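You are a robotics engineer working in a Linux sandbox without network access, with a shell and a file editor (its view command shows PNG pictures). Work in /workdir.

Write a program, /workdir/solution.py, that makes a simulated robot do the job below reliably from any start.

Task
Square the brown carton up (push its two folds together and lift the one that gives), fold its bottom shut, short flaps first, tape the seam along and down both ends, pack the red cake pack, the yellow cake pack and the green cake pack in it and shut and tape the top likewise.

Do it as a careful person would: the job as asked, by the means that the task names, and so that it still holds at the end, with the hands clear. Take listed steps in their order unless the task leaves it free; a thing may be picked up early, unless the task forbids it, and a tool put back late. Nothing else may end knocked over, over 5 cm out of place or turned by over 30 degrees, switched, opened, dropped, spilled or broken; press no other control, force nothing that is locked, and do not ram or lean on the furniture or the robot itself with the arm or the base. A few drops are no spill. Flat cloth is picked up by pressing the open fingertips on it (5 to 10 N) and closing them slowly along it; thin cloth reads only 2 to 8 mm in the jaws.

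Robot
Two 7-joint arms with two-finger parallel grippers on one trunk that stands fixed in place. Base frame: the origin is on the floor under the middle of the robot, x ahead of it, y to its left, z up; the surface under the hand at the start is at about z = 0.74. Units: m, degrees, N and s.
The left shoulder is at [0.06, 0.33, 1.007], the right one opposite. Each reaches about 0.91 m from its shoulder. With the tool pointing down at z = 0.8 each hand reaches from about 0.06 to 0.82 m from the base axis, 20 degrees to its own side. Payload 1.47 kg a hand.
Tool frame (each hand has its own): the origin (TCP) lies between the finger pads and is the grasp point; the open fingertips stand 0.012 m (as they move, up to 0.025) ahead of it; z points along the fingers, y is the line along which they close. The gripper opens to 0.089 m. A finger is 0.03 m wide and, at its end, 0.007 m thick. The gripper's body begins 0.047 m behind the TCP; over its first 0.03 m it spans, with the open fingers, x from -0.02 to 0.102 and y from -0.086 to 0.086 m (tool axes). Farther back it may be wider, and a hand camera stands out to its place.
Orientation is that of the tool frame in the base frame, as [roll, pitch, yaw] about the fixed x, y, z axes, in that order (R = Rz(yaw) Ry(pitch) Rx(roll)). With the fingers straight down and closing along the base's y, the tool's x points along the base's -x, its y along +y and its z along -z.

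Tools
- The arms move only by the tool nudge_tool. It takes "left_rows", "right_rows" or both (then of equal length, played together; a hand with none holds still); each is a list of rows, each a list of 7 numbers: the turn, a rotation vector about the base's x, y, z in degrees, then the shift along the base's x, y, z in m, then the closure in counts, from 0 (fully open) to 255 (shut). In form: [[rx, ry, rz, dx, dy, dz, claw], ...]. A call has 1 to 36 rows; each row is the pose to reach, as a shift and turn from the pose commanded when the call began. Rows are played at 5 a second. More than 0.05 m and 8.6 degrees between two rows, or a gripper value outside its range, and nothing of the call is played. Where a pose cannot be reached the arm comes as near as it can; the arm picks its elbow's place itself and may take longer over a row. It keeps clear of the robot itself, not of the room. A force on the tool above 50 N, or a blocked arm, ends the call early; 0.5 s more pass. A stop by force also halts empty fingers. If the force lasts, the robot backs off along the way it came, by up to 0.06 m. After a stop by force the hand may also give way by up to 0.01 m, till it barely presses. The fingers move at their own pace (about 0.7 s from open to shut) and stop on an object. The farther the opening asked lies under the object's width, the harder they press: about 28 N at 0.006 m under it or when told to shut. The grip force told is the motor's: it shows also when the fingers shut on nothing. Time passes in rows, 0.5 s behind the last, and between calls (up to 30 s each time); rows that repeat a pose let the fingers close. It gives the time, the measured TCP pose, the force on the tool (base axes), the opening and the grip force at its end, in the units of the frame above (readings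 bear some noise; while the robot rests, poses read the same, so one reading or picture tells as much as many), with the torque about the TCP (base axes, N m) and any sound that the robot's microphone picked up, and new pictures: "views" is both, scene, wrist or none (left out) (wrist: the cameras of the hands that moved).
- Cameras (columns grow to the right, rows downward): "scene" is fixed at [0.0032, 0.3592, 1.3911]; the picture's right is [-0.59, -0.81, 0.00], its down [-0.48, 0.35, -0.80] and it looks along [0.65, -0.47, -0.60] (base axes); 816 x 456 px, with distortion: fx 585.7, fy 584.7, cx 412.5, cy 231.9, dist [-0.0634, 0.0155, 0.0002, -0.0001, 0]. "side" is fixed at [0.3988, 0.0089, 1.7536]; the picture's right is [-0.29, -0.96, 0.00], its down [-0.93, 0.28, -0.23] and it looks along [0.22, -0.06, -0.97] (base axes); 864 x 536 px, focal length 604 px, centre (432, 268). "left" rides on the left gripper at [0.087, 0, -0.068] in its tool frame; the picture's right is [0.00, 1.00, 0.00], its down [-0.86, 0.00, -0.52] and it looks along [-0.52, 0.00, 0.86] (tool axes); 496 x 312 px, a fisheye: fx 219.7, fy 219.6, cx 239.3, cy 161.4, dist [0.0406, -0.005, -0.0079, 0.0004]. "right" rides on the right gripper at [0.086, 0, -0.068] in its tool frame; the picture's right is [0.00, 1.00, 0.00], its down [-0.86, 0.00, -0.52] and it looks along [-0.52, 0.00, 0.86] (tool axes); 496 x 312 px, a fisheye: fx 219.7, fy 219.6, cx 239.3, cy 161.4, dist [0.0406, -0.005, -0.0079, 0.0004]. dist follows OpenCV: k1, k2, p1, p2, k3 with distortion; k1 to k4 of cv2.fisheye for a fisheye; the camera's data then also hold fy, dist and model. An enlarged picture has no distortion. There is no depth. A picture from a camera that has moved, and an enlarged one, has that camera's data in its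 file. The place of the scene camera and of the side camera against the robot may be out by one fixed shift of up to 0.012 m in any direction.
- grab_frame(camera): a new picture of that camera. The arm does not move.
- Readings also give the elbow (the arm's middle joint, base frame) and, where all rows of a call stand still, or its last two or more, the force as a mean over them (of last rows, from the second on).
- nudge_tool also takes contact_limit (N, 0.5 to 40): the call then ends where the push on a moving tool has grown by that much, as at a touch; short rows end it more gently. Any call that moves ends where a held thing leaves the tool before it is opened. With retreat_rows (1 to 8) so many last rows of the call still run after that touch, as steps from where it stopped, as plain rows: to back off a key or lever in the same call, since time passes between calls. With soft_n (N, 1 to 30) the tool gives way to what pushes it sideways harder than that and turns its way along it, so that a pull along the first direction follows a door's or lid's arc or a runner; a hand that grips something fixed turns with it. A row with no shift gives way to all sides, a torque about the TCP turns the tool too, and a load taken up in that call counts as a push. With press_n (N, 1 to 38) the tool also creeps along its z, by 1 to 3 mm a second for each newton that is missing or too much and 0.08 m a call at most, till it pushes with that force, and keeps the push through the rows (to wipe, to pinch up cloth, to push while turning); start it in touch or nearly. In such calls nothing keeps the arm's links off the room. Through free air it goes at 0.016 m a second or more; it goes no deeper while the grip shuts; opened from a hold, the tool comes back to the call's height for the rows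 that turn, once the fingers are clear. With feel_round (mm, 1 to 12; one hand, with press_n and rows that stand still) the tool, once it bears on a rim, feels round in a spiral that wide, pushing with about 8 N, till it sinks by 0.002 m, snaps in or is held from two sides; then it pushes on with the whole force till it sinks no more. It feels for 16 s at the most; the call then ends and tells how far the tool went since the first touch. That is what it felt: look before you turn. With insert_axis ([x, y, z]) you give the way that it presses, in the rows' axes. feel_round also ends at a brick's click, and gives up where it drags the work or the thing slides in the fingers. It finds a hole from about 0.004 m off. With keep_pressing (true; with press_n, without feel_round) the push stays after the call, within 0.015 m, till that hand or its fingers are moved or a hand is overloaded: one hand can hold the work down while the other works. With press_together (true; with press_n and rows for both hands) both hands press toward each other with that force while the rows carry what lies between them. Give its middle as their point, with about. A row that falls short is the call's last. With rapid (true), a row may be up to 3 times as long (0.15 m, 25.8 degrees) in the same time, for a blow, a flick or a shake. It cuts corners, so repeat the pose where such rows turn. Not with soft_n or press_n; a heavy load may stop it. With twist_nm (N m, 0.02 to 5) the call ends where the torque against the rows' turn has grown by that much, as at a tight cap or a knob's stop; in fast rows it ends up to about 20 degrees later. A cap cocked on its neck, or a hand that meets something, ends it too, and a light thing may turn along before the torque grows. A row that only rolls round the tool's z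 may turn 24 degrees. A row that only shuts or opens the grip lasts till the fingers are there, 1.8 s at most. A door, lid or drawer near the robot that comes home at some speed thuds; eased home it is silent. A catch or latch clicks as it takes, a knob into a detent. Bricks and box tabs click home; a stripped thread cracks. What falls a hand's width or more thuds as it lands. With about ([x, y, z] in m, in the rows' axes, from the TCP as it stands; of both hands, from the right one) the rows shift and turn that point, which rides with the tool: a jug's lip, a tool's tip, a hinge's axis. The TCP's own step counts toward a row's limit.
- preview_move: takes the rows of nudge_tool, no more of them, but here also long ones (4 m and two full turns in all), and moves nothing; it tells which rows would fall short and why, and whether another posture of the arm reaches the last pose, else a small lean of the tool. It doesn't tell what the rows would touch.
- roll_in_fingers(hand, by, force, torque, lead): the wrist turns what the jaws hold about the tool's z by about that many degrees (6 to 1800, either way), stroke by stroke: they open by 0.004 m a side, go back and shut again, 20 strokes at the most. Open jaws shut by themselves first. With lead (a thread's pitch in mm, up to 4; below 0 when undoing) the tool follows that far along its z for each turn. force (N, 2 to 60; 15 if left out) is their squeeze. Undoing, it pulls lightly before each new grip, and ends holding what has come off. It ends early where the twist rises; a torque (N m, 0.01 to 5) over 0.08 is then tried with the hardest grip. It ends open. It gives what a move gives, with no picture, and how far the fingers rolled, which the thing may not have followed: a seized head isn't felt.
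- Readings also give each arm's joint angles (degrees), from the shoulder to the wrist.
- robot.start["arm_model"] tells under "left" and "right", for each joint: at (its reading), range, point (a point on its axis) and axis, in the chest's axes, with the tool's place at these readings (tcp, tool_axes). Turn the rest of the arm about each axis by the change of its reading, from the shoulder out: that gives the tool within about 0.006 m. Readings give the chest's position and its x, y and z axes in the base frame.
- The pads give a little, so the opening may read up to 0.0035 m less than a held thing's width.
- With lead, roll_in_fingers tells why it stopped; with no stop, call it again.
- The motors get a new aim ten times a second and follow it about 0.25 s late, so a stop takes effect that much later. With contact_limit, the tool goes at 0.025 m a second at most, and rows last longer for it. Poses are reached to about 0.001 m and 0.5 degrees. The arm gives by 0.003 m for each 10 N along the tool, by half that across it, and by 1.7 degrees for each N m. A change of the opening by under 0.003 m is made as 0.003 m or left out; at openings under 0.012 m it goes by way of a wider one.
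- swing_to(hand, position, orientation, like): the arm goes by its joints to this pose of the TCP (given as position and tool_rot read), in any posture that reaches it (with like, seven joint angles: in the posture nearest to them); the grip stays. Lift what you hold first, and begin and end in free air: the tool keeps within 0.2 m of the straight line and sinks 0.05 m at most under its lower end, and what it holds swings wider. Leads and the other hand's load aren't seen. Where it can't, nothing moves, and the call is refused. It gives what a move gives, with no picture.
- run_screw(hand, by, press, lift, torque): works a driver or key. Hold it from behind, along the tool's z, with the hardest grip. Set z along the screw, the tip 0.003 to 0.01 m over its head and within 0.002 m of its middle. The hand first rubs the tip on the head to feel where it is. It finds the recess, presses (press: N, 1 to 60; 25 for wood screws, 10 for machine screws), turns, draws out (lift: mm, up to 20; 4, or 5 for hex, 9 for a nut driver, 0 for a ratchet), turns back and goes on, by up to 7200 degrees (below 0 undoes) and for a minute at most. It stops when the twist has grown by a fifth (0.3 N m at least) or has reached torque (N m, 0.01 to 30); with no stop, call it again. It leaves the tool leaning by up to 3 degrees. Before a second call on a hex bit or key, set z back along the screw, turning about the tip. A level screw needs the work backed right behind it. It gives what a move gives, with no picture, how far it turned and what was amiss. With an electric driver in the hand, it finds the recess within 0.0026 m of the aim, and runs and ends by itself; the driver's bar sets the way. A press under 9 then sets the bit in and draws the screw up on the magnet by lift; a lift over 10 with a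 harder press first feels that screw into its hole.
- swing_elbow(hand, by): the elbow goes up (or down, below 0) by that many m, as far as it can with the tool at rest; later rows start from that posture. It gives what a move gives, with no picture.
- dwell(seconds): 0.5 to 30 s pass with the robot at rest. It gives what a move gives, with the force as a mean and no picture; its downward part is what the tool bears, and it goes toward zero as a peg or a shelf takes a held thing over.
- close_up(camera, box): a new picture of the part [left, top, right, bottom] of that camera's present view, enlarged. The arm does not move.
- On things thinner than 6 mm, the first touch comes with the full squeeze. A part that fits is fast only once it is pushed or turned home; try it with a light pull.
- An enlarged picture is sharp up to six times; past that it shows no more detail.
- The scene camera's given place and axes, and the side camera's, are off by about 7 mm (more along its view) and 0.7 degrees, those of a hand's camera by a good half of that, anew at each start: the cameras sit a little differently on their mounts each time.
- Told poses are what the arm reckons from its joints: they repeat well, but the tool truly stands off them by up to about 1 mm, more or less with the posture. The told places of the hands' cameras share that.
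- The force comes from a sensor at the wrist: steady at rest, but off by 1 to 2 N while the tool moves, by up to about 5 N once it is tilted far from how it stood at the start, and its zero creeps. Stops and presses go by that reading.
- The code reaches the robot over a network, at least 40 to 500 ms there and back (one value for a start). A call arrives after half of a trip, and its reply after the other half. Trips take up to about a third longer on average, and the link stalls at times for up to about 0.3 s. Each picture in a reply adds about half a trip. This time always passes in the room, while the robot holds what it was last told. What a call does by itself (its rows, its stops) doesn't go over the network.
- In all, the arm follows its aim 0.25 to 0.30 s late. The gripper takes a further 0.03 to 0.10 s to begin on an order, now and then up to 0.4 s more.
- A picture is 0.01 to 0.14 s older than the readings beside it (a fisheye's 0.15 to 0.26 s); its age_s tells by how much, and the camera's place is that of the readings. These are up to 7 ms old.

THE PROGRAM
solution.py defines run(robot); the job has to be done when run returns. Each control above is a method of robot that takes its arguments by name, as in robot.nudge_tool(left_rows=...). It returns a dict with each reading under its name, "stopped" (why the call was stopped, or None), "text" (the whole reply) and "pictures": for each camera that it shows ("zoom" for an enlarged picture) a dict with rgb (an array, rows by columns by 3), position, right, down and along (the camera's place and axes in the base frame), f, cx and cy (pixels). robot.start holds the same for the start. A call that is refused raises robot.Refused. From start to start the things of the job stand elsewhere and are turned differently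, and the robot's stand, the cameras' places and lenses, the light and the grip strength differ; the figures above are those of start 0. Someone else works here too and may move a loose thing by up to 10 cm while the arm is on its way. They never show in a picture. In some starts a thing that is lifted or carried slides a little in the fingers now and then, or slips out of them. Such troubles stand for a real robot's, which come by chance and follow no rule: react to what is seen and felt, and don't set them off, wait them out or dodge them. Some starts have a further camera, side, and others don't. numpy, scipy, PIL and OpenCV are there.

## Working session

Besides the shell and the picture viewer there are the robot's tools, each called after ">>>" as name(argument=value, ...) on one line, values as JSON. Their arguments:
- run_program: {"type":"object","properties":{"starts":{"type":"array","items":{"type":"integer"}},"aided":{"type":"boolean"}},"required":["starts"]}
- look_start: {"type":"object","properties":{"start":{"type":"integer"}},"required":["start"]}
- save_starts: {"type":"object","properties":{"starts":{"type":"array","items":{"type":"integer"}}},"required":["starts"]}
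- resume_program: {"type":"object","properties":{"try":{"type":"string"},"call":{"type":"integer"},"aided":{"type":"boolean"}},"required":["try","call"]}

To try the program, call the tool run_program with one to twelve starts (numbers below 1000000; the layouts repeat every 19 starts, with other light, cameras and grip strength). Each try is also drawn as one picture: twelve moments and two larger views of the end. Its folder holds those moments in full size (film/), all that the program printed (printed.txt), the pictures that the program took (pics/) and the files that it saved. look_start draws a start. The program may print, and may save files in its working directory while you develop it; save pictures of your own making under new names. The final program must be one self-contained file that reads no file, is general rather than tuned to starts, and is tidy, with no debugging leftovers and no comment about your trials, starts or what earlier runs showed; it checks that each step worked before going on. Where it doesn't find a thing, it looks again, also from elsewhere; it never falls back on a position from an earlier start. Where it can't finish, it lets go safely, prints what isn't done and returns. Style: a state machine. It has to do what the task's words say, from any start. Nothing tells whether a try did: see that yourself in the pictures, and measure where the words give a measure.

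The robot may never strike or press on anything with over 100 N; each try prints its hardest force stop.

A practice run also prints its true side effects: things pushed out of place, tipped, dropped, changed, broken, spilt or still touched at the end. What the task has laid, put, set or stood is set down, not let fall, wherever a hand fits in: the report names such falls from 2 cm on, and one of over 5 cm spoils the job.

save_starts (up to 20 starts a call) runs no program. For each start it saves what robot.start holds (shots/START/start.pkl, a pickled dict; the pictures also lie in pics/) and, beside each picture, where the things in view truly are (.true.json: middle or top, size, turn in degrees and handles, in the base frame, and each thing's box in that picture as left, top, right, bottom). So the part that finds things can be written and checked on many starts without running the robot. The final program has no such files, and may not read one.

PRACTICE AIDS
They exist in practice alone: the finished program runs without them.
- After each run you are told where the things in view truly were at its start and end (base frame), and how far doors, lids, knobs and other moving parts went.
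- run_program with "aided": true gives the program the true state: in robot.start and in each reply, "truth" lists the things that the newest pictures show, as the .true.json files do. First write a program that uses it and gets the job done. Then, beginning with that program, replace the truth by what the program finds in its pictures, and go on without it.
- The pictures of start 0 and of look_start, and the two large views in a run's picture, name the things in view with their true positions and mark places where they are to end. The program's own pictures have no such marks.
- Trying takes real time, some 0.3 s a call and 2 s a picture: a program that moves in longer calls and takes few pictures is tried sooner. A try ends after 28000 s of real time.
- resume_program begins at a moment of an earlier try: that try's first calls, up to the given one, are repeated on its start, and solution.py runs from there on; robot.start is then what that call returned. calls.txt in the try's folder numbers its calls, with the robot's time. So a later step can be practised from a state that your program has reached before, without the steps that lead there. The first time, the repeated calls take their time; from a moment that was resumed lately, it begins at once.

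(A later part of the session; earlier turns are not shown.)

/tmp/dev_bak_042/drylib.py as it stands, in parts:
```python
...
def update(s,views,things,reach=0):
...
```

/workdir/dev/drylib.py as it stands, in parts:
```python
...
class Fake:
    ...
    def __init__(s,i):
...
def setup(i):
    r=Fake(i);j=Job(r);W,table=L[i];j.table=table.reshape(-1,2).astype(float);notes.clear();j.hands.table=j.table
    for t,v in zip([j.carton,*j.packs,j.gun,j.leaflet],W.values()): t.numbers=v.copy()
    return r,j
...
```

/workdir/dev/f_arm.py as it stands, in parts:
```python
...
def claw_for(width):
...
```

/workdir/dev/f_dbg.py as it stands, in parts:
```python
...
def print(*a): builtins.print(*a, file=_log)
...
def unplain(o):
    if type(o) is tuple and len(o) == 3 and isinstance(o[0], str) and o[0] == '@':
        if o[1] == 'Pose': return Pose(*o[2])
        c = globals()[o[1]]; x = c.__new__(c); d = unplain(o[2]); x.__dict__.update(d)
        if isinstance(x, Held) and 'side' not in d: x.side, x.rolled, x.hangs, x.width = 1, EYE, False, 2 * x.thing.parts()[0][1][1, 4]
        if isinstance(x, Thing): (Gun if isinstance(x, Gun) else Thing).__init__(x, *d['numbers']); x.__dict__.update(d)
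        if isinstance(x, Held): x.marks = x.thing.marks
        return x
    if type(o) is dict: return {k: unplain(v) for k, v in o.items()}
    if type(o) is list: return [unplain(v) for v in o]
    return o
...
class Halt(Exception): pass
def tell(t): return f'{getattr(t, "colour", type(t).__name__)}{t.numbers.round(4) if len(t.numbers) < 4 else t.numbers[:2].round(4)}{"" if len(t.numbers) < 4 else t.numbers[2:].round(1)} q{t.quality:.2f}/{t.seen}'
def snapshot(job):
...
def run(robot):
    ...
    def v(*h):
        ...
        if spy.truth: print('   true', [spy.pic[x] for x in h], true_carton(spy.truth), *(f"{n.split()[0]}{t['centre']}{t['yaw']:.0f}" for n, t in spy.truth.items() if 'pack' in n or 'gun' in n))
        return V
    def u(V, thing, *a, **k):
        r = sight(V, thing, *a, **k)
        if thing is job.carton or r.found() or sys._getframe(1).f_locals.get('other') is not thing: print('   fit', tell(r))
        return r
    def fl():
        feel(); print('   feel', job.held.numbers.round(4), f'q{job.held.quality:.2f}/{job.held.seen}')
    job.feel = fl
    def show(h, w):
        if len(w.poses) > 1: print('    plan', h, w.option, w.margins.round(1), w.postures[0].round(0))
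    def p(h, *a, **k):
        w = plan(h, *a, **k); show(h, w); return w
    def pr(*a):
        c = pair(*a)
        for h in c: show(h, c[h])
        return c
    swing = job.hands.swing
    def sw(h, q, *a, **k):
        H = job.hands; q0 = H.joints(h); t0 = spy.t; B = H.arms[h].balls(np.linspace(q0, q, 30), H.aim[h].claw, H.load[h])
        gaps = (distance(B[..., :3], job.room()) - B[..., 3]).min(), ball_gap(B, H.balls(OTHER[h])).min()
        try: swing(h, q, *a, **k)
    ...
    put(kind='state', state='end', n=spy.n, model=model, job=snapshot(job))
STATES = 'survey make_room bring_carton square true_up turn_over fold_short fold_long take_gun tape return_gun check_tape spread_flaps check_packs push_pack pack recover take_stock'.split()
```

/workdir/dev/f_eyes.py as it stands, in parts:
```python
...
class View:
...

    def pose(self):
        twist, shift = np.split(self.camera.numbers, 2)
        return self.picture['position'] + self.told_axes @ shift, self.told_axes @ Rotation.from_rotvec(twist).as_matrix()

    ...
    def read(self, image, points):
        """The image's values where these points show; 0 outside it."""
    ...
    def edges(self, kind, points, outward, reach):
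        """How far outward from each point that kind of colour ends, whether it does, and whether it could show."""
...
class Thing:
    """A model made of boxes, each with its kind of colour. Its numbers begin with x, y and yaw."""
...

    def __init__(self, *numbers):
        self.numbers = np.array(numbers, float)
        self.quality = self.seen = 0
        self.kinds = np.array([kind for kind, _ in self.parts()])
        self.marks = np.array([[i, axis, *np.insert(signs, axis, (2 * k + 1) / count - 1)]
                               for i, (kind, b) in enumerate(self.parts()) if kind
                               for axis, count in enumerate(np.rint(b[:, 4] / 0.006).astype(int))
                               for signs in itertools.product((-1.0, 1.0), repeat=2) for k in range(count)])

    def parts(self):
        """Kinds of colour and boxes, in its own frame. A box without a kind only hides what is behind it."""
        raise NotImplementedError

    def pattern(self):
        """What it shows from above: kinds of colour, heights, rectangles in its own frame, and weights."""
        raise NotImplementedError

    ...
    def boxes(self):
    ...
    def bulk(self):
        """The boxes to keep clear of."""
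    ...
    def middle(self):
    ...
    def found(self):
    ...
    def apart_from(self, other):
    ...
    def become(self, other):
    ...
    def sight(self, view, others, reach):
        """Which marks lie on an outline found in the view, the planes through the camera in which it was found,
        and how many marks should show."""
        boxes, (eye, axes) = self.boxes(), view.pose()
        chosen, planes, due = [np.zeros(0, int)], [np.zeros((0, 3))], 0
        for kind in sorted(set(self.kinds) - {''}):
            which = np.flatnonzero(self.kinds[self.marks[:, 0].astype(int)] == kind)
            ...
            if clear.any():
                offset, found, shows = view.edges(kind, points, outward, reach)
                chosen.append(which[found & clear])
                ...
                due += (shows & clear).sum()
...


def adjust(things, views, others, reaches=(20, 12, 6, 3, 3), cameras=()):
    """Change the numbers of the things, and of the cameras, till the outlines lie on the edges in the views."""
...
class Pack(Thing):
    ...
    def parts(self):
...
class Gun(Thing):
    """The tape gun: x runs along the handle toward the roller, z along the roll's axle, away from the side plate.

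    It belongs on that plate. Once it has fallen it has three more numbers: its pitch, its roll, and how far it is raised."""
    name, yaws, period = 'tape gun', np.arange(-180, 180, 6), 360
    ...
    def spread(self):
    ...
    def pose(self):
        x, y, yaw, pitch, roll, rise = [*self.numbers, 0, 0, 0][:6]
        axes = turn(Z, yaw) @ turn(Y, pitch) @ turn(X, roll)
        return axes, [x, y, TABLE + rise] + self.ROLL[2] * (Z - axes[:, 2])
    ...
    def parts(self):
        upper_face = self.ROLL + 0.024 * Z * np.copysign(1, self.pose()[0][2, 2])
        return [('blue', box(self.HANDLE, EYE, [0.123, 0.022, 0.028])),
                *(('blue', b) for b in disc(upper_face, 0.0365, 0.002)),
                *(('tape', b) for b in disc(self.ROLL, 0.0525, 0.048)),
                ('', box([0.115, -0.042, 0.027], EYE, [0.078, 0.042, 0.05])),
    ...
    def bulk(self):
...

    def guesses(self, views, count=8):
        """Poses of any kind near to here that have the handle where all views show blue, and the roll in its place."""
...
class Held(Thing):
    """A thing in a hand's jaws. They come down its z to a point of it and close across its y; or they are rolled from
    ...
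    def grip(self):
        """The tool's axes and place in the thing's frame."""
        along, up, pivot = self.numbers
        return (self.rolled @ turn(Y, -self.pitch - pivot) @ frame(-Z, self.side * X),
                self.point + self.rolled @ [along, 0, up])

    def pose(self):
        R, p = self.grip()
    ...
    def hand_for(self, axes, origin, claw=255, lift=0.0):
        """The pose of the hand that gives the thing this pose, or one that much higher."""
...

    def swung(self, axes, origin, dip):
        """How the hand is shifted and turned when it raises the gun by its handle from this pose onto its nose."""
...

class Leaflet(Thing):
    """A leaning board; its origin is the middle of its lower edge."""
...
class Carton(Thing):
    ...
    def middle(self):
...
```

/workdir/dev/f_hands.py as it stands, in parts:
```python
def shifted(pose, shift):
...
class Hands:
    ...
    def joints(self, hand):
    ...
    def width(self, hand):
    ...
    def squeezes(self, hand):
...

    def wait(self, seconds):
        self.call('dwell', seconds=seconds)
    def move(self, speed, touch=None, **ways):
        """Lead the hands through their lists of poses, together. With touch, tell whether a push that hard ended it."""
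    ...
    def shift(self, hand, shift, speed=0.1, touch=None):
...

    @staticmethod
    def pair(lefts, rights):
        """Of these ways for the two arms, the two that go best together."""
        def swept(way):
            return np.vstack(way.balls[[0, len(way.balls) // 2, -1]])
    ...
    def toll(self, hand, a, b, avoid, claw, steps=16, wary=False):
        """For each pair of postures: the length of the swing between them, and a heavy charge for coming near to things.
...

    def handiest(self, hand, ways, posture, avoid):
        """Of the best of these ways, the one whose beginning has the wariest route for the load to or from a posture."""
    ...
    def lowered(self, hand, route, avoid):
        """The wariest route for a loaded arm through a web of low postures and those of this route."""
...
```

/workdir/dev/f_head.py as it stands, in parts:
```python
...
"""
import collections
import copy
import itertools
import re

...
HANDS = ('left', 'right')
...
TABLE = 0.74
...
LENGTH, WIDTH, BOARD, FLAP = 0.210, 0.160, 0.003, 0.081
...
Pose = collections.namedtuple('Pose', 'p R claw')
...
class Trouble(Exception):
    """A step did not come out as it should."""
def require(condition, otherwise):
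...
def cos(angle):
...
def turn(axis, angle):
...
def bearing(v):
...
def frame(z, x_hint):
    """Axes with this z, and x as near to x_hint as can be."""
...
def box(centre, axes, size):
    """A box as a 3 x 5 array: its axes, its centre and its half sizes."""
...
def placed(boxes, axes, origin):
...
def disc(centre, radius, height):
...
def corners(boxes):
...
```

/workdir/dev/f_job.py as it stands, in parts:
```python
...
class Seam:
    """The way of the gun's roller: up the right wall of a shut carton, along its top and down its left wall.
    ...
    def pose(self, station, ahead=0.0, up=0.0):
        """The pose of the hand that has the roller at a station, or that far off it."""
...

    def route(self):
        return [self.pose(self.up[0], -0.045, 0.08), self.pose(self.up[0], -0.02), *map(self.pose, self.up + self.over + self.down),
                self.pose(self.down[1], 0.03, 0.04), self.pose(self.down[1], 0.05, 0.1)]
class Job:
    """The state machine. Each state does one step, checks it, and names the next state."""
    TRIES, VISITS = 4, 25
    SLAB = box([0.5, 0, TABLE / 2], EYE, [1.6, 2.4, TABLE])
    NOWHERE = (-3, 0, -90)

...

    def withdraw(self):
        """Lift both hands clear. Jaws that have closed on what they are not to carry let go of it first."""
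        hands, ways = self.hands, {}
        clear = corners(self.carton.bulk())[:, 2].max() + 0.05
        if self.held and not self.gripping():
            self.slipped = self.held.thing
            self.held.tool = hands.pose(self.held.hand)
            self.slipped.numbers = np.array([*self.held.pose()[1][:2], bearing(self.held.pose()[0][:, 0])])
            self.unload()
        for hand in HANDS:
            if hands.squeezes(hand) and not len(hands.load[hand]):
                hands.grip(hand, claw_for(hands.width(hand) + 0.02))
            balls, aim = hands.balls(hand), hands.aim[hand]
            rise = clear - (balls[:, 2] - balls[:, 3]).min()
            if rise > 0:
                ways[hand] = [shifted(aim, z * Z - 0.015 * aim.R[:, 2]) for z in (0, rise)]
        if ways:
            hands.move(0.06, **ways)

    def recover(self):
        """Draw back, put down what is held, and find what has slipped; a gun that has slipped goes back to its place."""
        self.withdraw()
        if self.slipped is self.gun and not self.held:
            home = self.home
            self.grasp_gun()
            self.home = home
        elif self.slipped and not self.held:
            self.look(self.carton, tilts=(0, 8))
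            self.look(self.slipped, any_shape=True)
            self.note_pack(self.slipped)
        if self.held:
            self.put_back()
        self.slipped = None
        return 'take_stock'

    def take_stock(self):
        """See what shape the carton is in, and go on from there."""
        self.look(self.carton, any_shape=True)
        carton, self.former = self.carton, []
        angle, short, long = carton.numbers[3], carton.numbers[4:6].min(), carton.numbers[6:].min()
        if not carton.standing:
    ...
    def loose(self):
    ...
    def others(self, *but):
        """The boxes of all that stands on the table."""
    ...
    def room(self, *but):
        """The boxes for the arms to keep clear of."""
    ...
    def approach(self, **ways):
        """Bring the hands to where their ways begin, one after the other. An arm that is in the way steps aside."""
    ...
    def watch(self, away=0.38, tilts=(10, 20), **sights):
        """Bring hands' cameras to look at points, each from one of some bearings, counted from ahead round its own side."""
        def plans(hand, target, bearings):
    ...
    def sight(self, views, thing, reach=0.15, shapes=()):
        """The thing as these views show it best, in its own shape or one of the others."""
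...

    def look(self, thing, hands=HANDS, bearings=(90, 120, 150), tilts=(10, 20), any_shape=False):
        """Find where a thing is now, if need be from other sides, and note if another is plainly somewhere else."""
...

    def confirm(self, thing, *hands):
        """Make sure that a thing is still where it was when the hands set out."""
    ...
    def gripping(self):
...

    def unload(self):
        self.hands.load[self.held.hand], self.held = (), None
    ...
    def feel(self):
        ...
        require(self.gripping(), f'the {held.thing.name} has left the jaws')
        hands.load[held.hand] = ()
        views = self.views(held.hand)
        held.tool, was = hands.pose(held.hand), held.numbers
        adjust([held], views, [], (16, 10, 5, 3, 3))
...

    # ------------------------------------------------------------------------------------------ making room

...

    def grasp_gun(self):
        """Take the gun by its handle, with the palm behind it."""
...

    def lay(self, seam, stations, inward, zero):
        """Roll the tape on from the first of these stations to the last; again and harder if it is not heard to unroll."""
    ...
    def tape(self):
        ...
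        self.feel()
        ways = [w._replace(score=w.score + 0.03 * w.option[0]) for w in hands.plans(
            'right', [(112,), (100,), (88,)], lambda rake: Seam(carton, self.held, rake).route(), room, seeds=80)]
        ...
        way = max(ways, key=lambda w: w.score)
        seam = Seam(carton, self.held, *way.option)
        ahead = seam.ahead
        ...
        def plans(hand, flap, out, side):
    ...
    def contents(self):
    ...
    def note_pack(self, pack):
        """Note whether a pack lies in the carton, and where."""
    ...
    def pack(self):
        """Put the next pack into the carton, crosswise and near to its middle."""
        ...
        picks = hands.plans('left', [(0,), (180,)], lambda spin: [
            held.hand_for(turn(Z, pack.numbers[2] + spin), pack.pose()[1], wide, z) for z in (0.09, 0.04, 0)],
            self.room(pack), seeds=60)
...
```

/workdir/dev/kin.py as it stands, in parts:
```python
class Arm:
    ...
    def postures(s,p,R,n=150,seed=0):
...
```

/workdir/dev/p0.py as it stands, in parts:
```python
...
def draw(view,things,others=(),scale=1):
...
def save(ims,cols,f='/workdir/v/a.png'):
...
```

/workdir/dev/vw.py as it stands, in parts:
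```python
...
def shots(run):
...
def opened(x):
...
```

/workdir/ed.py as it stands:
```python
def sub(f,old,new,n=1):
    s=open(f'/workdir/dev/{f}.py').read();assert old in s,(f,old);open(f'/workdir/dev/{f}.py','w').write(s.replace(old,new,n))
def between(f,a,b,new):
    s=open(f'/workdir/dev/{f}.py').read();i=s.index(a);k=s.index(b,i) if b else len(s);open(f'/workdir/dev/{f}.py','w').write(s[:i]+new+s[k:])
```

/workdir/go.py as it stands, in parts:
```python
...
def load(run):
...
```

```bash
cd /workdir && python3 - <<'E'
from ed import *
between('f_eyes','''        along, up, pivot = self.numbers
''','    def pose(self):\n        R, p = self.grip()','''        along, up, pivot = self.numbers
        axes = self.rolled @ turn(Y, -self.pitch - pivot) @ frame(-Z, self.side * X)
        return axes, self.point + self.rolled @ [along, 0, up] - 0.013 * self.hangs * axes[:, 2]

''')
between('f_eyes','    def swung(self','class Leaflet','''    def pivoted(self, angle):
        other = copy.copy(self)
        other.numbers = self.numbers + [0, 0, angle]
        return other

    def raised(self, axes, origin, dip):
        """The pose of a gun that the jaws have raised from this one, about its nose, till it dips by that angle."""
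        jaws = axes @ self.rolled[:, 1]
        spin = turn(jaws * np.sign(jaws @ np.cross(Z, axes[:, 0])), dip + np.degrees(np.arcsin(axes[2, 0])))
        return spin @ axes, origin + (axes - spin @ axes) @ Gun.NOSE

    def arc(self, axes, origin, dips, claw):
        """Poses of the hand that raise or lower the gun about its nose. The hand does not turn: the gun pivots."""
        poses = [self.raised(axes, origin, dip) for dip in dips]
        places = [at + R @ self.point for R, at in poses]
        return [shifted(self.hand_for(*poses[0], claw), place - places[0]) for place in places]


''')
between('f_job','    def withdraw(self):','    def take_stock(self):','''    def withdraw(self):
        """Lift both hands clear. Jaws that have closed on what they are not to carry let go of it first."""
        hands, ways = self.hands, {}
        clear = corners(self.carton.bulk())[:, 2].max() + 0.05
        if self.held and not self.gripping():
            self.slipped, self.held.tool = self.held.thing, hands.pose(self.held.hand)
            self.unload(*self.held.pose())
        for hand in HANDS:
            if hands.squeezes(hand) and not len(hands.load[hand]):
                hands.grip(hand, claw_for(hands.width(hand) + 0.02))
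            balls, aim = hands.balls(hand), hands.aim[hand]
            rise = clear - (balls[:, 2] - balls[:, 3]).min()
            if rise > 0:
                ways[hand] = [shifted(aim, z * Z - 0.015 * aim.R[:, 2]) for z in (0, rise)]
        if ways:
            hands.move(0.06, **ways)

    def recover(self):
        """Draw back, and put down what is held."""
        self.withdraw()
        if self.held:
            self.put_back()
        return 'find_gun' if self.slipped is self.gun else 'find_pack' if self.slipped else 'take_stock'

    def find_pack(self):
        self.look(self.carton, tilts=(0, 8))
        self.look(self.slipped, any_shape=True)
        self.note_pack(self.slipped)
        self.slipped = None
        return 'take_stock'

    def find_gun(self):
        """Look from several sides how the gun lies after a fall, and whether it is back in its place."""
        gun, views = self.gun, []
        for bearings in ((50, 80), (110, 130), (165, 195), (-70, -100), (0, 25)):
            try:
                self.watch(0.42, (0, 15, 30), right=(gun.middle(), bearings))
            except Trouble:
                continue
            views += self.views('right')
            if len(views) >= 3:
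                self.notice(views, gun)
                guesses = gun.guesses(views)
                for guess in guesses:
                    adjust([guess], views, self.others(gun))
                guesses = [guess for guess in guesses if guess.quality > 0.42 and guess.seen > 60 and guess.settle()]
                if guesses:
                    gun.become(max(guesses, key=Thing.merit))
                    break
        else:
            raise Trouble('the tape gun is not to be seen')
        (axes, origin), (home_axes, home) = gun.pose(), self.home
        if np.linalg.norm(origin - home) > 0.022 or Rotation.from_matrix(axes.T @ home_axes).magnitude() > 0.25:
            return 'fetch_gun'
        gun.numbers, self.slipped = gun.numbers[:3], None
        return 'take_stock'

    def fetch_gun(self):
        """Bring the fallen gun back to its place: level if it can be had so, else hanging from its handle's end."""
        hands, gun, (axes, origin) = self.hands, self.gun, self.gun.pose()
        if axes[2, 2] > cos(30) and self.gun_grasps():
            self.pick_up(self.firm_grip(), self.gun_grasps()[0], 255)
            self.put_back()
            return 'find_gun'
        roll = 90 * np.rint(bearing([axes[2, 2], -axes[2, 1]]) / 90)
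        slope = -np.degrees(np.arcsin(axes[2, 0]))
        dips = np.linspace(slope, max(slope, self.DIP), 5)

        def grip(pitch, side):
            return Held(gun, 'right', Gun.HANDLE - 0.038 * X, pitch + slope, side, roll, True)

        def take(*how):
            arc = grip(*how).arc(axes, origin, dips, 50)
            return [shifted(arc[0], 0.1 * Z), shifted(arc[0], 0.05 * Z), *arc, shifted(arc[-1], 0.08 * Z)]

        options = list(itertools.product((-25, -10, 5, 15, 30, 40), (-1, 1)))
        takes = hands.plans('right', options, take, self.room(gun), seeds=40)
        lays = hands.plans('right', options, lambda *how: self.way_down(grip(*how).pivoted(dips[-1] - slope), self.DIP),
                           self.room(gun), seeds=40)
        pairs = [(one, other) for one in takes for other in lays if one.option == other.option]
        require(pairs, 'the tape gun lies out of reach')
        way = max(pairs, key=lambda pair: pair[0].score + pair[1].score)[0]
        self.pick_up(grip(*way.option), way, 255)
        self.held = self.held.pivoted(dips[-1] - slope)
        self.feel()
        self.put_back()
        return 'find_gun'

''')
sub('f_job',"    TRIES, VISITS = 4, 25\n","    TRIES, VISITS = 4, 25\n    DIP = 62  # how steeply the gun hangs from its handle's end\n")
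between('f_job','    def look(self, thing','    def confirm(self','''    def notice(self, views, but):
        """Note if things other than that one are plainly somewhere else."""
        for thing in self.loose():
            if thing not in (but, self.slipped, *self.contents()):
                sighting = self.sight(views, thing)
                if sighting.found() and sighting.quality > 0.7 and sighting.apart_from(thing):
                    thing.become(sighting)

    def look(self, thing, hands=HANDS, bearings=(90, 120, 150), tilts=(10, 20), any_shape=False):
        """Find where a thing is now, if need be from other sides."""
        for round_by, away, reach in ((bearings, 0.38, 0.15), ((40, 60, 175), 0.44, 9.0), ((100, 135), 0.52, 9.0)):
            self.watch(away, tilts, **{hand: (thing.middle(), round_by) for hand in hands})
            views = self.views(*hands)
            self.notice(views, thing)
            shapes = thing.shapes() + self.former * (thing is self.carton) if any_shape else ()
            sighting = self.sight(views, thing, reach, shapes)
            if sighting.found():
                thing.become(sighting)
                return views
        raise Trouble(f'the {thing.name} is not to be seen')

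''')
between('f_job','    def unload(self):','    # ------------------------------------------------------------------------------------------ making room','''    def unload(self, axes, origin):
        """Note that the held thing has left the hand in this pose."""
        self.held.thing.numbers = np.array([*origin[:2], bearing(axes[:, 0])])
        self.hands.load[self.held.hand], self.held = (), None

    def pick_up(self, held, way, claw):
        """Go down round a thing along the first three poses of a way, close the jaws on it, and lift it along the rest."""
        hands, hand, thing = self.hands, held.hand, held.thing
        self.approach(**{hand: way})
        self.confirm(thing, hand)
        hands.move(0.08, **{hand: way.poses[1:2]})
        require(not hands.move(0.03, touch=6, **{hand: way.poses[2:3]}), f'the fingers do not go down round the {thing.name}')
        hands.grip(hand, claw)
        require(abs(hands.width(hand) - held.width) < 0.005, f'the {thing.name} is not between the jaws')
        self.held, hands.load[hand] = held, held.balls()
        if thing is not self.slipped:
            self.home = thing.pose()
        hands.move(0.06, **{hand: [pose._replace(claw=claw) for pose in way.poses[3:]]})
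        require(self.gripping(), f'the {thing.name} has left the jaws')

    def feel(self):
        """See how the held thing sits in the jaws."""
        hands, held = self.hands, self.held
        require(self.gripping(), f'the {held.thing.name} has left the jaws')
        hands.load[held.hand] = ()
        views = self.views(held.hand)
        held.tool = hands.pose(held.hand)
        fits = [held.pivoted(angle) for angle in (range(-30, 31, 15) if held.hangs else [0])]
        for fit in fits:
            adjust([fit], views, [], (16, 10, 5, 3, 3))
        held.become(max([fit for fit in fits if fit.found()], key=Thing.merit, default=held))
        hands.load[held.hand] = held.balls()

    def way_down(self, held, dip):
        """For the hanging gun: onto its nose, and drawn out till it lies in its place, or leans so that it tips there."""
        axes, origin = self.home
        tilt = 40 * round(held.rolled[2, 1])
        axes, origin = axes @ turn(X, -tilt), origin + (axes - axes @ turn(X, -tilt)) @ Gun.ROLL
        origin = origin + (TABLE - corners(placed([b for _, b in held.parts()], axes, origin))[:, 2].min()) * Z
        arc = held.arc(axes, origin, np.linspace(dip, 1, 7), 255)
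        return [shifted(arc[0], 0.07 * Z), *arc]

    def put_back(self):
        """Set the held thing down where it was taken from."""
        hands, held, (axes, origin) = self.hands, self.held, self.home
        hand, claw = held.hand, hands.aim[held.hand].claw

        def level():
            return [held.hand_for(axes, origin, claw, z) for z in (0.045, 0.015, 0)]

        for _ in range(3):
            load, hands.load[hand] = hands.load[hand], ()
            ways = hands.plans(hand, [()], (lambda: self.way_down(held, self.DIP)) if held.hangs else level, self.room(), seeds=80)
            hands.load[hand] = load
            self.approach(**{hand: hands.handiest(hand, ways, hands.joints(hand), self.room())})
            pivot = held.numbers[2]
            self.feel()
            if abs(held.numbers[2] - pivot) < 12:
                break
        if held.hangs:
            nose = held.pose()[0][:, 0] @ (axes @ [[1, 0], [0, 0], [0, -1]])
            hands.move(0.05, touch=15, **{hand: [pose._replace(R=hands.aim[hand].R) for pose in self.way_down(held, bearing(nose))]})
            require(hands.aim[hand].p[2] < TABLE + 0.09, 'the tape gun does not lie down')
        else:
            hands.move(0.06, **{hand: level()[1:2]})
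            require(hands.shift(hand, -0.027 * Z, 0.02, touch=3), f'the table is not felt under the {held.thing.name}')
        self.unload(axes, origin)
        hands.grip(hand, claw_for(held.width + (0.05 if held.hangs else 0.025)))
        hands.shift(hand, 0.1 * Z)

''')
between('f_job','    def grasp_gun(self):','    def lay(self, seam','''    def firm_grip(self):
        """The grip that has the gun's handle in the jaws and the palm behind it."""
        return Held(self.gun, 'right', [-0.075, -0.0175, 0.03], 48)

    def gun_grasps(self):
        held, gun = self.firm_grip(), self.gun
        return self.hands.plans('right', [()], lambda: [held.hand_for(*gun.pose(), 60, z) for z in (0.1, 0.055, 0, 0.02, 0.045)],
                                self.room(gun), seeds=80)

    def seam_way(self, held):
        """The best way for the gun along the seam; the more it is raked at the first wall, the better it presses."""
        ways = self.hands.plans('right', [(112,), (100,), (88,)], lambda rake: Seam(self.carton, held, rake).route(),
                                self.room(self.carton, self.gun), seeds=80)
        require(ways, 'the gun has no clear way along the seam')
        return max(ways, key=lambda way: way.score + 0.03 * way.option[0])

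    def take_gun(self):
        """Take the gun in a posture from which it can be carried low to the carton."""
        hands, held = self.hands, self.firm_grip()
        self.look(self.carton)
        require(self.carton.numbers[6:].min() > 25, 'a long flap stands up again')
        self.look(self.gun, ['right'], (60, 90, 120, 150))
        ways = [way._replace(postures=way.postures[::-1]) for way in self.gun_grasps()]
        with hands.laden('right', held.balls()):
            way = hands.handiest('right', ways, self.seam_way(held).postures[0], self.room(self.gun))
        self.pick_up(held, way._replace(postures=way.postures[::-1]), 255)
        return 'tape'

''')
between('f_job',"        ways = [w._replace(score=w.score + 0.03","        seam = Seam(carton, self.held, *way.option)","        way = self.seam_way(self.held)\n")
sub('f_job',"return [self.pose(self.up[0], -0.045, 0.08), self.pose(self.up[0], -0.02)","return [self.pose(self.up[0], -0.05, 0.01), self.pose(self.up[0], -0.02)")
sub('f_job',"wide, z) for z in (0.09, 0.04, 0)]","wide, z) for z in (0.09, 0.04, 0, 0.02, 0.05)]")
sub('f_job',"""        self.unload()
        self.packed[pack.colour], pack.floor = s, 2 * BOARD
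        pack.numbers = np.array([*floor[:2], carton.numbers[2] + 90])
""","""        self.unload(turn(Z, carton.numbers[2] + 90), floor)
        self.packed[pack.colour], pack.floor = s, 2 * BOARD
""")
sub('f_job',"""            load, hands.load[hand] = hands.load[hand], ()
            ways = hands.plans(hand, [()], (lambda: self.way_down(held, self.DIP)) if held.hangs else level, self.room(), seeds=80)
            hands.load[hand] = load
""","""            with hands.laden(hand, ()):
                ways = hands.plans(hand, [()], (lambda: self.way_down(held, self.DIP)) if held.hangs else level,
                                   self.room(), seeds=80)
""")
sub('f_job',"""        hands.load[held.hand] = ()
        views = self.views(held.hand)
""","""        with hands.laden(held.hand, ()):
            views = self.views(held.hand)
""")
sub('f_hands',"    def wait(self, seconds):","""    @contextlib.contextmanager
    def laden(self, hand, load):
        \"\"\"For a while, reckon with this load in the hand.\"\"\"
        real, self.load[hand] = self.load[hand], load
        try:
            yield
        finally:
            self.load[hand] = real

    def wait(self, seconds):""")
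sub('f_head',"import collections\n","import collections\nimport contextlib\n")
sub('f_eyes',"    def guesses(self, views","""    def settle(self):
        \"\"\"Bring a fallen gun that seems to lie about on the table exactly onto it, and tell whether it can lie as it seems.\"\"\"
        lowest = corners(self.boxes())[:, 2].min() - TABLE
        if abs(lowest) < 0.02:
            self.numbers[5] -= lowest
        return lowest > -0.02

    def guesses(self, views""")
sub('f_dbg',"recover take_stock'","recover take_stock find_gun fetch_gun find_pack'")
E
grep -n "unload\|grasp_gun" dev/f_job.py
```

```text
96:            self.unload(*self.held.pose())
318:    def unload(self, axes, origin):
384:        self.unload(axes, origin)
986:        self.unload(turn(Z, carton.numbers[2] + 90), floor)
```

```bash
cd /workdir && python3 - <<'E'
from ed import *
between('f_eyes','''    def __init__(self, *numbers):
        super().__init__(*numbers)
        self.marks = self.marks[''','''        axes = turn(Z, yaw) @ turn(Y, pitch)''','''    def __init__(self, x, y, yaw, *tumble):
        self.spread = np.array([0.05, 0.05, 20, *((15, 15, 0.03) if tumble else (0, 0, 0))])
        self.tolerance = 0.018 if tumble else 0.007
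        super().__init__(x, y, yaw, *(tumble or (0, 0, 0)))
        self.marks = self.marks[(self.marks[:, 0] == 0) | (self.marks[:, 1] != 0)]  # of the discs, only the rims

    def pose(self):
        x, y, yaw, pitch, roll, rise = self.numbers
''')
sub('f_eyes',"    It belongs on that plate. Once it has fallen it has three more numbers: its pitch, its roll, and how far it is raised.\"\"\"","    It belongs on that plate. Its last three numbers count only after a fall: its pitch, its roll, how far it is raised.\"\"\"")
sub('f_eyes',"""            self.numbers[5] -= lowest
""","""            self.numbers[5] -= lowest
        self.spread[3:] = 0
""")
sub('f_job',"gun.numbers, self.slipped = gun.numbers[:3], None\n","gun.become(Gun(*gun.numbers[:3]))\n        self.slipped = None\n")
sub('f_job',"self.held.thing.numbers = np.array([*origin[:2], bearing(axes[:, 0])])","self.held.thing.numbers = np.array([*origin[:2], bearing(axes[:, 0]), *0 * self.held.thing.numbers[3:]])")
sub('f_job',"""        tilt = 40 * round(held.rolled[2, 1])
        axes, origin = axes @ turn(X, -tilt), origin + (axes - axes @ turn(X, -tilt)) @ Gun.ROLL
""","""        tilted = axes @ turn(X, -50 * abs(held.rolled[2, 1]))
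        axes, origin = tilted, origin + (axes - tilted) @ Gun.ROLL
""")
sub('f_job',"""        ways = [way._replace(postures=way.postures[::-1]) for way in self.gun_grasps()]
        with hands.laden('right', held.balls()):
            way = hands.handiest('right', ways, self.seam_way(held).postures[0], self.room(self.gun))
        self.pick_up(held, way._replace(postures=way.postures[::-1]), 255)
""","""        ways = self.gun_grasps()
        with hands.laden('right', held.balls()):
            way = hands.handiest('right', ways, self.seam_way(held).postures[0], self.room(self.gun), -1)
        self.pick_up(held, way, 255)
""")
between('f_hands','    def handiest(self','    def route(self','''    def handiest(self, hand, ways, posture, avoid, end=0):
        """Of the best of these ways, the one that has the wariest route for the load between one end and a posture."""
        def cost(way):
            route = self.lowered(hand, np.array([way.postures[end], posture]), avoid)
            return self.toll(hand, route[:-1], route[1:], avoid, 255, wary=True).sum() - way.score

        require(ways, f'the {hand} arm has no clear way for the next move')
        distinct = []
        for way in ways:
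            if way.score > ways[0].score - 1 and all(np.abs(way.postures[0] - w.postures[0]).max() > 50 for w in distinct):
                distinct.append(way)
        return min(distinct[:5], key=cost) if np.abs(self.joints(hand) - ways[0].postures[0]).max() > 20 else ways[0]

''')
sub('f_dbg',"        if isinstance(x, Thing): (Gun if isinstance(x, Gun) else Thing).__init__(x, *d['numbers']); x.__dict__.update(d)\n","""        if isinstance(x, Gun):
            if len(d['numbers']) == 3: d['numbers'] = np.array([*d['numbers'], 0, 0, 0])
            Gun.__init__(x, *d['numbers'][:3]); x.__dict__.update(d)
        elif isinstance(x, Thing): Thing.__init__(x, *d['numbers']); x.__dict__.update(d)
""")
sub('f_dbg',"""{t.numbers.round(4) if len(t.numbers) < 4 else t.numbers[:2].round(4)}{"" if len(t.numbers) < 4 else t.numbers[2:].round(1)}""","""{t.numbers.round(4) if len(t.numbers) < 4 else t.numbers[:2].round(4)}{"" if len(t.numbers) < 4 else t.numbers[2:].round(3 if isinstance(t, Gun) else 1)}""")
sub('f_dbg',"""{t['centre']}{t['yaw']:.0f}\"""","""{t['centre']}{t['yaw']:.0f}" + (f"/{t['tilt']}" if t.get('tilt') else '')""")
sub('f_dbg',"job.feel = fl","""job.feel = fl
    fetch = job.fetch_gun
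    def fg():
        print('   fallen', tell(job.gun)); return fetch()
    job.fetch_gun = fg
    if 'EXTRA' in globals(): EXTRA(job, spy)""")
sub('f_dbg',"sys._getframe(1).f_locals.get('other') is not thing","sys._getframe(1).f_code.co_name != 'notice'")
E
sed -i "s/    for t,v in zip(\[j.carton,\*j.packs,j.gun,j.leaflet\],W.values()): t.numbers=v.copy()/    for t,v in zip([j.carton,*j.packs,j.gun,j.leaflet],W.values()): t.numbers[:len(v)]=v/" dev/drylib.py
./go.py 048_start4:recover:1 -stake_stock
```

```text
resume 048_start4 call 235
```

```bash
cd /workdir && python3 - <<'E'
from ed import *
sub('f_hands',"        return min(distinct[:5], key=cost) if np.abs(self.joints(hand) - ways[0].postures[0]).max() > 20 else ways[0]\n","        return min(distinct[:5], key=cost)\n")
E
./go.py 048_start4:recover:1 -stake_stock
```

```text
resume 048_start4 call 235
```

>>> resume_program(try="048_start4", call=235, aided=true)

```text
start 4: the program ran to its end; ended at 490 s after 54 calls; force stops 0; side effects: none; picture: runs/049_start4/film.png
truly, at the start (base frame, m): brown carton middle [0.571, -0.102, 0.742], turned -77.0 degrees; red cake pack middle [0.478, 0.113, 0.759], turned 86.0 degrees; brown carton inside top [0.533, -0.111, 0.823], turned -77.0 degrees; yellow cake pack middle [0.572, 0.182, 0.759], turned -105.0 degrees; green cake pack middle [0.756, 0.142, 0.759], turned -121.0 degrees; brown carton front bottom flap middle [0.487, -0.122, 0.742], turned to 0.0 degrees (shut 90.0, open 0.0); brown carton left bottom flap middle [0.485, -0.096, 0.748], turned to 0.0 degrees (shut 90.0, open 0.0); brown carton back bottom flap middle [0.523, -0.277, 0.751], turned to 0.0 degrees (shut 90.0, open 0.0); brown carton left wall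 middle [0.565, -0.078, 0.748], turned to 2.0 degrees (shut 90.0, open 0.0); brown carton back wall middle [0.607, -0.258, 0.751], turned to 178.0 degrees (shut 90.0, open 0.0); brown carton left top flap middle [0.646, -0.059, 0.748], turned to 0.0 degrees (shut 90.0, open 0.0); brown carton front top flap middle [0.655, -0.083, 0.742], turned to 0.0 degrees (shut 90.0, open 0.0); brown carton back top flap middle [0.691, -0.238, 0.751], turned to 0.0 degrees (shut 90.0, open 0.0)
truly, at the end (base frame, m): brown carton middle [0.458, -0.151, 0.866], turned -72.0 degrees; red cake pack middle [0.478, 0.113, 0.759], turned 86.0 degrees; brown carton inside top [0.536, -0.126, 0.906], turned -72.0 degrees; yellow cake pack middle [0.572, 0.182, 0.759], turned -105.0 degrees; green cake pack middle [0.756, 0.142, 0.759], turned -121.0 degrees; brown carton left bottom flap middle [0.515, -0.065, 0.91], turned to 88.2 degrees (shut 90.0, open 0.0); brown carton front bottom flap middle [0.489, -0.141, 0.937], turned to 53.0 degrees (shut 90.0, open 0.0); brown carton back bottom flap middle [0.584, -0.114, 0.937], turned to 52.8 degrees (shut 90.0, open 0.0); brown carton left wall middle [0.504, -0.026, 0.866], turned to 88.8 degrees (shut 90.0, open 0.0); brown carton right bottom flap middle [0.557, -0.19, 0.91], turned to 88.2 degrees (shut 90.0, open 0.0); brown carton back wall middle [0.615, -0.104, 0.866], turned to 91.2 degrees (shut 90.0, open 0.0); brown carton right wall middle [0.569, -0.229, 0.866], turned to 88.8 degrees (shut 90.0, open 0.0); brown carton left top flap middle [0.504, -0.026, 0.784], turned to -0.0 degrees (shut 90.0, open 0.0); brown carton front top flap middle [0.459, -0.15, 0.78], turned to 2.1 degrees (shut 90.0, open 0.0); brown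 carton right top flap middle [0.569, -0.229, 0.784], turned to 0.0 degrees (shut 90.0, open 0.0); brown carton back top flap middle [0.613, -0.104, 0.78], turned to 1.9 degrees (shut 90.0, open 0.0)
truly, parts that move: brown carton front bottom flap turns from 90 (shut) to 0 (open) degrees: 0 at the start, 0 to 90.3 on the way, 53 at the end; brown carton left bottom flap turns from 90 (shut) to 0 (open) degrees: 0 at the start, 0 to 123.6 on the way, 88.2 at the end; brown carton back bottom flap turns from 90 (shut) to 0 (open) degrees: 0 at the start, 0 to 90.3 on the way, 52.8 at the end; brown carton left wall turns from 90 (shut) to 0 (open) degrees: 2 at the start, 2 to 135 on the way, 88.8 at the end; brown carton back wall turns from 90 (shut) to 0 (open) degrees: 178 at the start, 45 to 178 on the way, 91.2 at the end; brown carton left top flap turns from 90 (shut) to 0 (open) degrees: 0 at the start, 0 to 0 on the way, -0 at the end; brown carton front top flap turns from 90 (shut) to 0 (open) degrees: 0 at the start, -0.9 to 5.9 on the way, 2.1 at the end; brown carton back top flap turns from 90 (shut) to 0 (open) degrees: 0 at the start, 0 to 2.9 on the way, 1.9 at the end
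```

```bash
cd /workdir && sed -E 's/C\[[^]]*\] O\[[^]]*\] yaw.*green\[[^]]*\]-?[0-9]+//' runs/049_start4/log.txt | cut -c1-230
```

```text
== recover call 235 t=0 cpu=1
== find_gun call 235 t=0 cpu=1
      [236] swing right [ 112.  -41. -133.   40.  -10.  103.  102.] -> [ 107.  -39. -142.   64.    7.   84.   88.] 390.5s gaps 0.274 0.406 GOT [ 104.  -40. -137.   64.    3.   84.   90.]
   true [238] 
      [239] swing right [ 104.  -40. -136.   64.    4.   84.   90.] -> [ 107.   -9. -137.   94.    4.   68.  133.] 2.8s gaps 0.275 0.386 GOT [ 102.  -10. -131.   94.    3.   68.  134.]
   true [241] 
   true [248]  blue[0.684, -0.513, 0.767]21/176
   fit Carton[ 0.537 -0.129][-73.2  88.5  87.   87.   54.4  55.6] q0.83/195
   fallen Gun[ 0.689 -0.512][ 21.345  -6.258 181.229   0.001] q0.74/219
== fetch_gun call 248 t=405 cpu=5
      [254] nudge t=419 R[ 0.56  -0.544  0.87 ] F[ 0.   0.  -0.7] w0.0715 g0 
   true [256]  blue[0.681, -0.507, 0.767]20/176
   fit Gun[ 0.679 -0.503][ 21.12   -6.258 181.229   0.001] q0.79/65
      [257] nudge t=423 R[ 0.561 -0.545  0.82 ] F[ 0.1 -0.2 -0.5] w0.0715 g0 
      [258] nudge t=426 R[ 0.559 -0.545  0.769] F[ 0.1 -0.1 -0.6] w0.0715 g0 
      [259] nudge t=427 R[ 0.56  -0.545  0.77 ] F[-0.3  1.1 -0.3] w0.0221 g27 
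      [260] nudge t=435 R[ 0.699 -0.496  1.128] F[ 0.1 -0.1 -4.6] w0.0221 g27 
   true [262]  blue[0.767, -0.484, 1.005]25/115
   feel [ 0.     0.    68.258] q0.00/0
      [265] swing right [-34.  52.  38.  42. -24.  60.  72.] -> [-48.  44.  60.  65. -33.  58.  49.] 1.4s gaps 0.035 0.328 GOT [-46.  43.  57.  65. -30.  57.  47.]
   true [269]  blue[0.828, -0.47, 0.973]18/59
   feel [ 0.     0.    68.258] q0.00/0
      [270] nudge t=464 R[ 0.633 -0.555  0.804] F[ 0.  -0.2 -0.8] w0.0221 g27 
      [271] nudge t=465 R[ 0.631 -0.557  0.792] F[-2.5 -1.7  8.8] w0.0221 g26 
      [272] nudge t=468 R[ 0.631 -0.557  0.792] F[ 0.1 -0.2 -0.5] w0.0720 g0 
      [273] nudge t=470 R[ 0.631 -0.556  0.884] F[-0.1  0.1 -0.5] w0.0720 g0 
== find_gun call 273 t=470 cpu=9
      [276] swing right [-96.  66.  78. 114. -61.  29. -14.] -> [-79.  36.  46.  73.   5.  80.  90.] 4.6s gaps 0.061 0.420 GOT [-77.  34.  42.  73.   8.  80.  89.]
      [277] nudge t=475 R[ 0.542 -0.699  1.029] F[ 0.1  0.2 -0.5] w0.0888 g0 
   true [279] 
   true [282] 
   true [289] 
   fit Carton[ 0.537 -0.127][-73.   88.6  87.   87.   53.9  55.5] q0.84/188
== take_stock call 289 t=490 cpu=14
== end call 289 t=490 cpu=14 Carton[ 0.536 -0.13 ][-72.   90.9  87.   87.   51.2  51.6] q0.83/339 red[  0.478   0.113 -93.611] q0.82/262 yellow[   0.572    0.18  -105.33 ] q0.95/277 green[   0.754    0.138 -120.585] q0.74/38 Gun[ 
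```

```bash
cd /workdir && tail -1 runs/049_start4/log.txt | cut -c230-; cat > dev/g3.py <<'E'
exec(open('/workdir/dev/vw.py').read())
ims=[]
for x in shots(sys.argv[1]):
    J,V=opened(x);h=J['held']
    if h and h.hangs:
        P=x['pictures']['right'];v=V[0]
        # tool pose from camera
        A=v.told_axes;Rc=np.column_stack([[0,1,0],[-.857,0,-.515],[-.515,0,.857]]);R=A@Rc.T;h.tool=Pose(P['position']-R@[.086,0,-.068],R,255)
        F=[h.pivoted(a) for a in range(-30,31,15)]
        for f in F: adjust([f],V,[],(16,10,5,3,3));print(x['n'],f.numbers,f.quality,f.seen)
        ims.append(draw(v,[max(F,key=Thing.merit)],(),1.5));ims.append(draw(v,[h],(),1.5))
save(ims,2)
E
python3 dev/g3.py 049
```

```text
 0.751 -0.496][19.341  0.     0.     0.   ] q0.00/0 Leaflet[  0.856  -0.05  -92.421] q0.76/659 [-0.003  0.003  0.    -0.    -0.    -0.005] [-0.003 -0.001 -0.001  0.005 -0.006  0.002] {'surveys': 1, 'drags': 1, 'shears': 1}
{'right': 262} [ 0.     0.    38.258] 0.0 14
{'right': 262} [-0.01   0.009 59.134] 0.34615384615384615 47
{'right': 262} [-0.01   0.008 59.691] 0.3018867924528302 48
{'right': 262} [-0.004 -0.    82.023] 0.14492753623188406 64
{'right': 262} [ 0.    -0.001 97.145] 0.025974025974025976 72
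{'right': 269} [-0.     0.003 44.705] 0.0392156862745098 46
{'right': 269} [-0.006  0.01  60.36 ] 0.5 47
{'right': 269} [-0.006  0.009 60.41 ] 0.4 50
{'right': 269} [-0.003 -0.002 76.243] 0.2857142857142857 65
{'right': 269} [-0.002 -0.004 79.357] 0.22058823529411764 63
```

View /workdir/v/a.png

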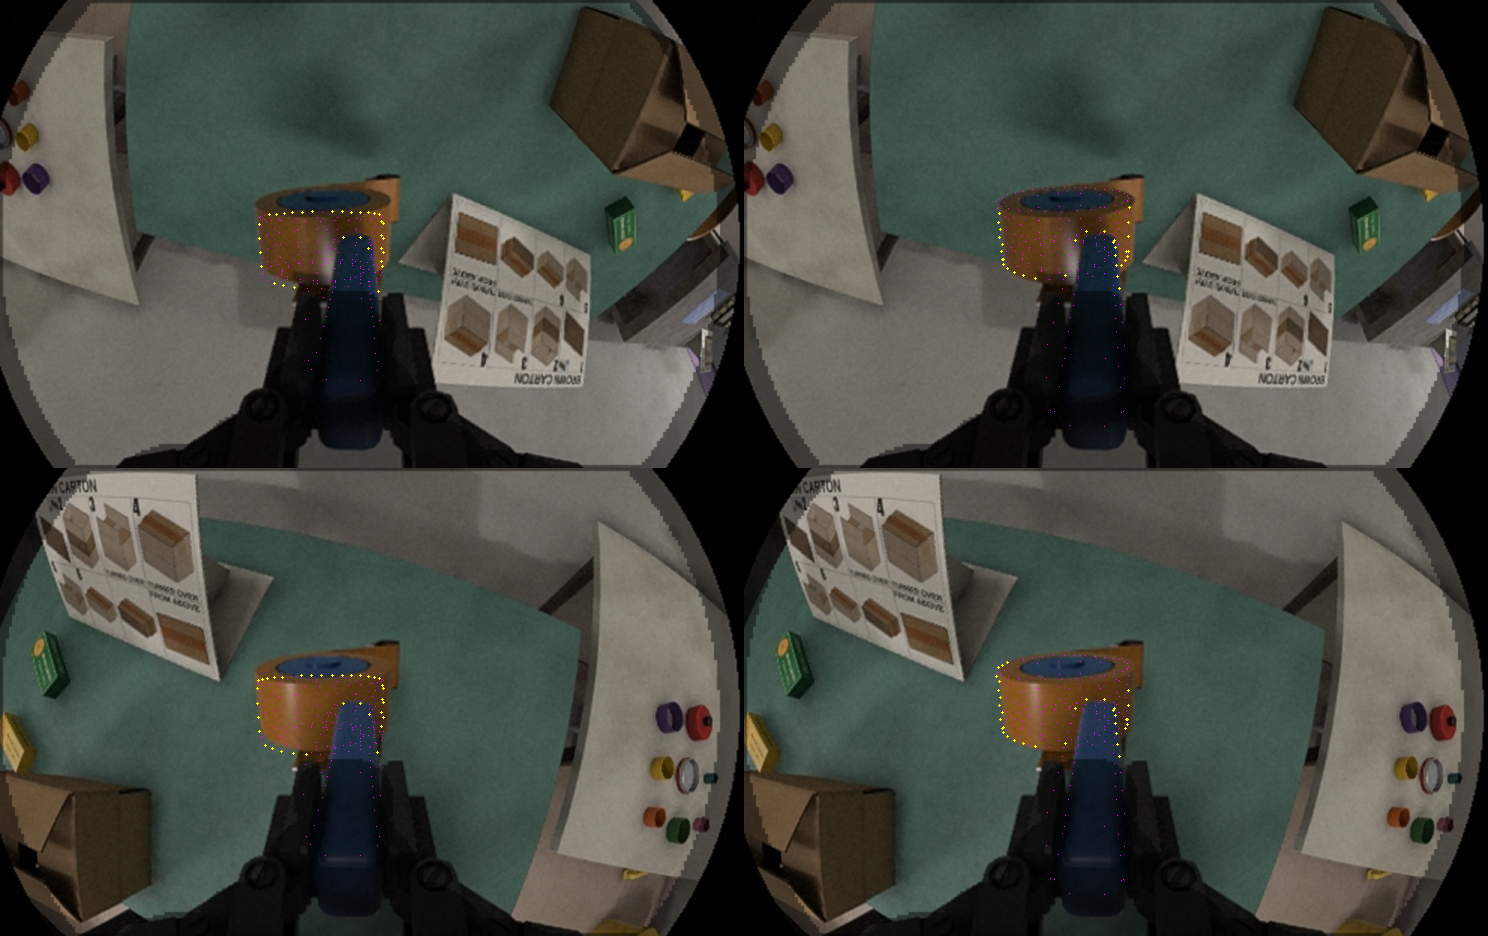

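```bash
cd /workdir && python3 - <<'E'
from ed import *
sub('f_eyes',"        upper_face = self.ROLL + 0.024 * Z * np.copysign(1, self.pose()[0][2, 2])\n","")
sub('f_eyes',"                *(('blue', b) for b in disc(upper_face, 0.0365, 0.002)),\n","                *((f'blue hub {s}', b) for s in (-1, 1) for b in disc(self.ROLL + s * 0.024 * Z, 0.0365, 0.002)),\n")
sub('f_eyes',"view.edges(kind, points, outward, reach)","view.edges(kind.split()[0], points, outward, reach)")
sub('f_eyes','''Kinds of colour and boxes, in its own frame. A box without a kind only hides what is behind it."""''','''Kinds and boxes, in its own frame. The boxes of a kind make one outline, in the colour that is its first word.

        A box without a kind only hides what is behind it."""''')
sub('f_eyes',"    def parts(self):\n        return [('blue', box(self.HANDLE","    @staticmethod\n    @functools.cache\n    def parts():\n        return [('blue', box(self.HANDLE")
s=open('dev/f_eyes.py').read();i=s.index("    @staticmethod\n    @functools.cache");k=s.index('    def pattern',i);s=s[:i]+s[i:k].replace('self.','Gun.')+s[k:];open('dev/f_eyes.py','w').write(s)
sub('f_head',"import itertools\n","import functools\nimport itertools\n")
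E
python3 --version; python3 dev/g3.py 049; python3 dev/g2.py | grep -v "m[0-2]\.[0-9]$"; python3 dev/c1.py | grep -v "left\|right"
```

```text
Python 3.13.15
{'right': 262} [ 0.     0.    38.258] 0.0 14
{'right': 262} [-0.012  0.005 61.672] 0.3333333333333333 43
{'right': 262} [-0.012  0.004 62.283] 0.32 45
{'right': 262} [-0.003  0.    82.549] 0.14705882352941177 63
{'right': 262} [ 0.002 -0.003 86.697] 0.08974358974358974 73
{'right': 269} [-0.     0.003 44.705] 0.0392156862745098 46
{'right': 269} [-0.006  0.007 61.717] 0.5 45
{'right': 269} [-0.004 -0.003 68.507] 0.6666666666666666 58
{'right': 269} [-0.002 -0.001 79.096] 0.22388059701492538 62
{'right': 269} [-0.001 -0.003 85.314] 0.136986301369863 68
048_start4 [ 0.732 -0.49  43.007  0.     0.     0.   ]
   [  0.692  -0.52   21.801 -10.52  180.      0.017] -> [  0.688  -0.518  22.917  -5.44  184.565   0.005] q0.66/216 m6.4
   [  0.687  -0.527  16.699  10.845 135.     -0.016] -> [  0.688  -0.518  22.895  -4.015 182.818   0.005] q0.65/234 m6.5
   [  0.682  -0.523  21.801   5.305 225.      0.013] -> [  0.689  -0.517  23.313  -5.289 187.147   0.005] q0.62/212 m5.6
   [  0.675  -0.538  16.699 -29.886 225.      0.06 ] -> [  0.688  -0.517  23.231  -5.788 186.852   0.006] q0.59/213 m5.1
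0.21822404861450195 1.4622621536254883
048_start4 [ 0.732 -0.49  43.007  0.     0.     0.   ]
   [  0.679  -0.522  20.556  -0.    180.      0.023] -> [  0.691  -0.51   20.964  -8.336 179.339  -0.006] q0.76/164 m7.3
   [  0.689  -0.52   12.995   4.286 135.     -0.007] -> [  0.691  -0.511  20.657  -8.898 178.856  -0.006] q0.75/166 m7.3
   [  0.661  -0.53   14.036 -36.04  225.      0.057] -> [  0.692  -0.51   20.883  -9.4   180.169  -0.006] q0.75/164 m7.2
0.16621828079223633 1.0095844268798828
048_start5 [ 0.448 -0.646 17.034  0.     0.     0.   ]
   [  0.411  -0.764 135.    -30.509 180.      0.072] -> [  0.428  -0.722 117.056  -3.184 169.398   0.001] q0.51/231 m4.0
   [  0.433  -0.732 119.055 -10.993 180.      0.01 ] -> [  0.428  -0.721 116.774  -2.664 169.107   0.   ] q0.52/231 m4.1
0.18647527694702148 1.4289581775665283
048_start5 [ 0.448 -0.646 17.034  0.     0.     0.   ]
   [  0.394  -0.738 135.    -10.025 225.      0.004] -> [  0.403  -0.725 122.586 -12.548 237.526   0.008] q0.53/123 m3.1
   [  0.425  -0.732 119.055 -10.993 180.      0.018] -> [  0.431  -0.721 116.109  -3.524 174.093  -0.003] q0.81/133 m7.6
0.16279911994934082 0.9981050491333008
1 32 [0.781 0.69  0.639 0.74 ] [0.798 0.69  0.63  0.756] [[0.0, -2.0], [0.0, -2.0], [0.0, -1.0], [3.0, 2.0]]
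2 32 [0.732 0.781 0.802 0.718] [0.734 0.782 0.82  0.729] [[-0.0, 1.0], [-0.0, 1.0], [1.0, -1.0], [4.0, -1.0]]
3 33 [0.787 0.586 0.738 0.698] [0.783 0.599 0.742 0.72 ] [[0.0, 0.0], [1.0, 0.0], [-0.0, -0.0], [4.0, 0.0]]
4 32 [0.622 0.746 0.633 0.724] [0.617 0.747 0.629 0.744] [[-0.0, -1.0], [0.0, -1.0], [0.0, -0.0], [3.0, 1.0]]
5 29 [0.803 0.736 0.691 0.703] [0.801 0.733 0.712 0.72 ] [[1.0, -1.0], [0.0, -0.0], [1.0, -3.0], [3.0, -1.0]]
6 32 [0.64  0.687 0.587 0.674] [0.638 0.698 0.611 0.687] [[-0.0, -1.0], [-1.0, -1.0], [-1.0, 0.0], [3.0, 0.0]]
```

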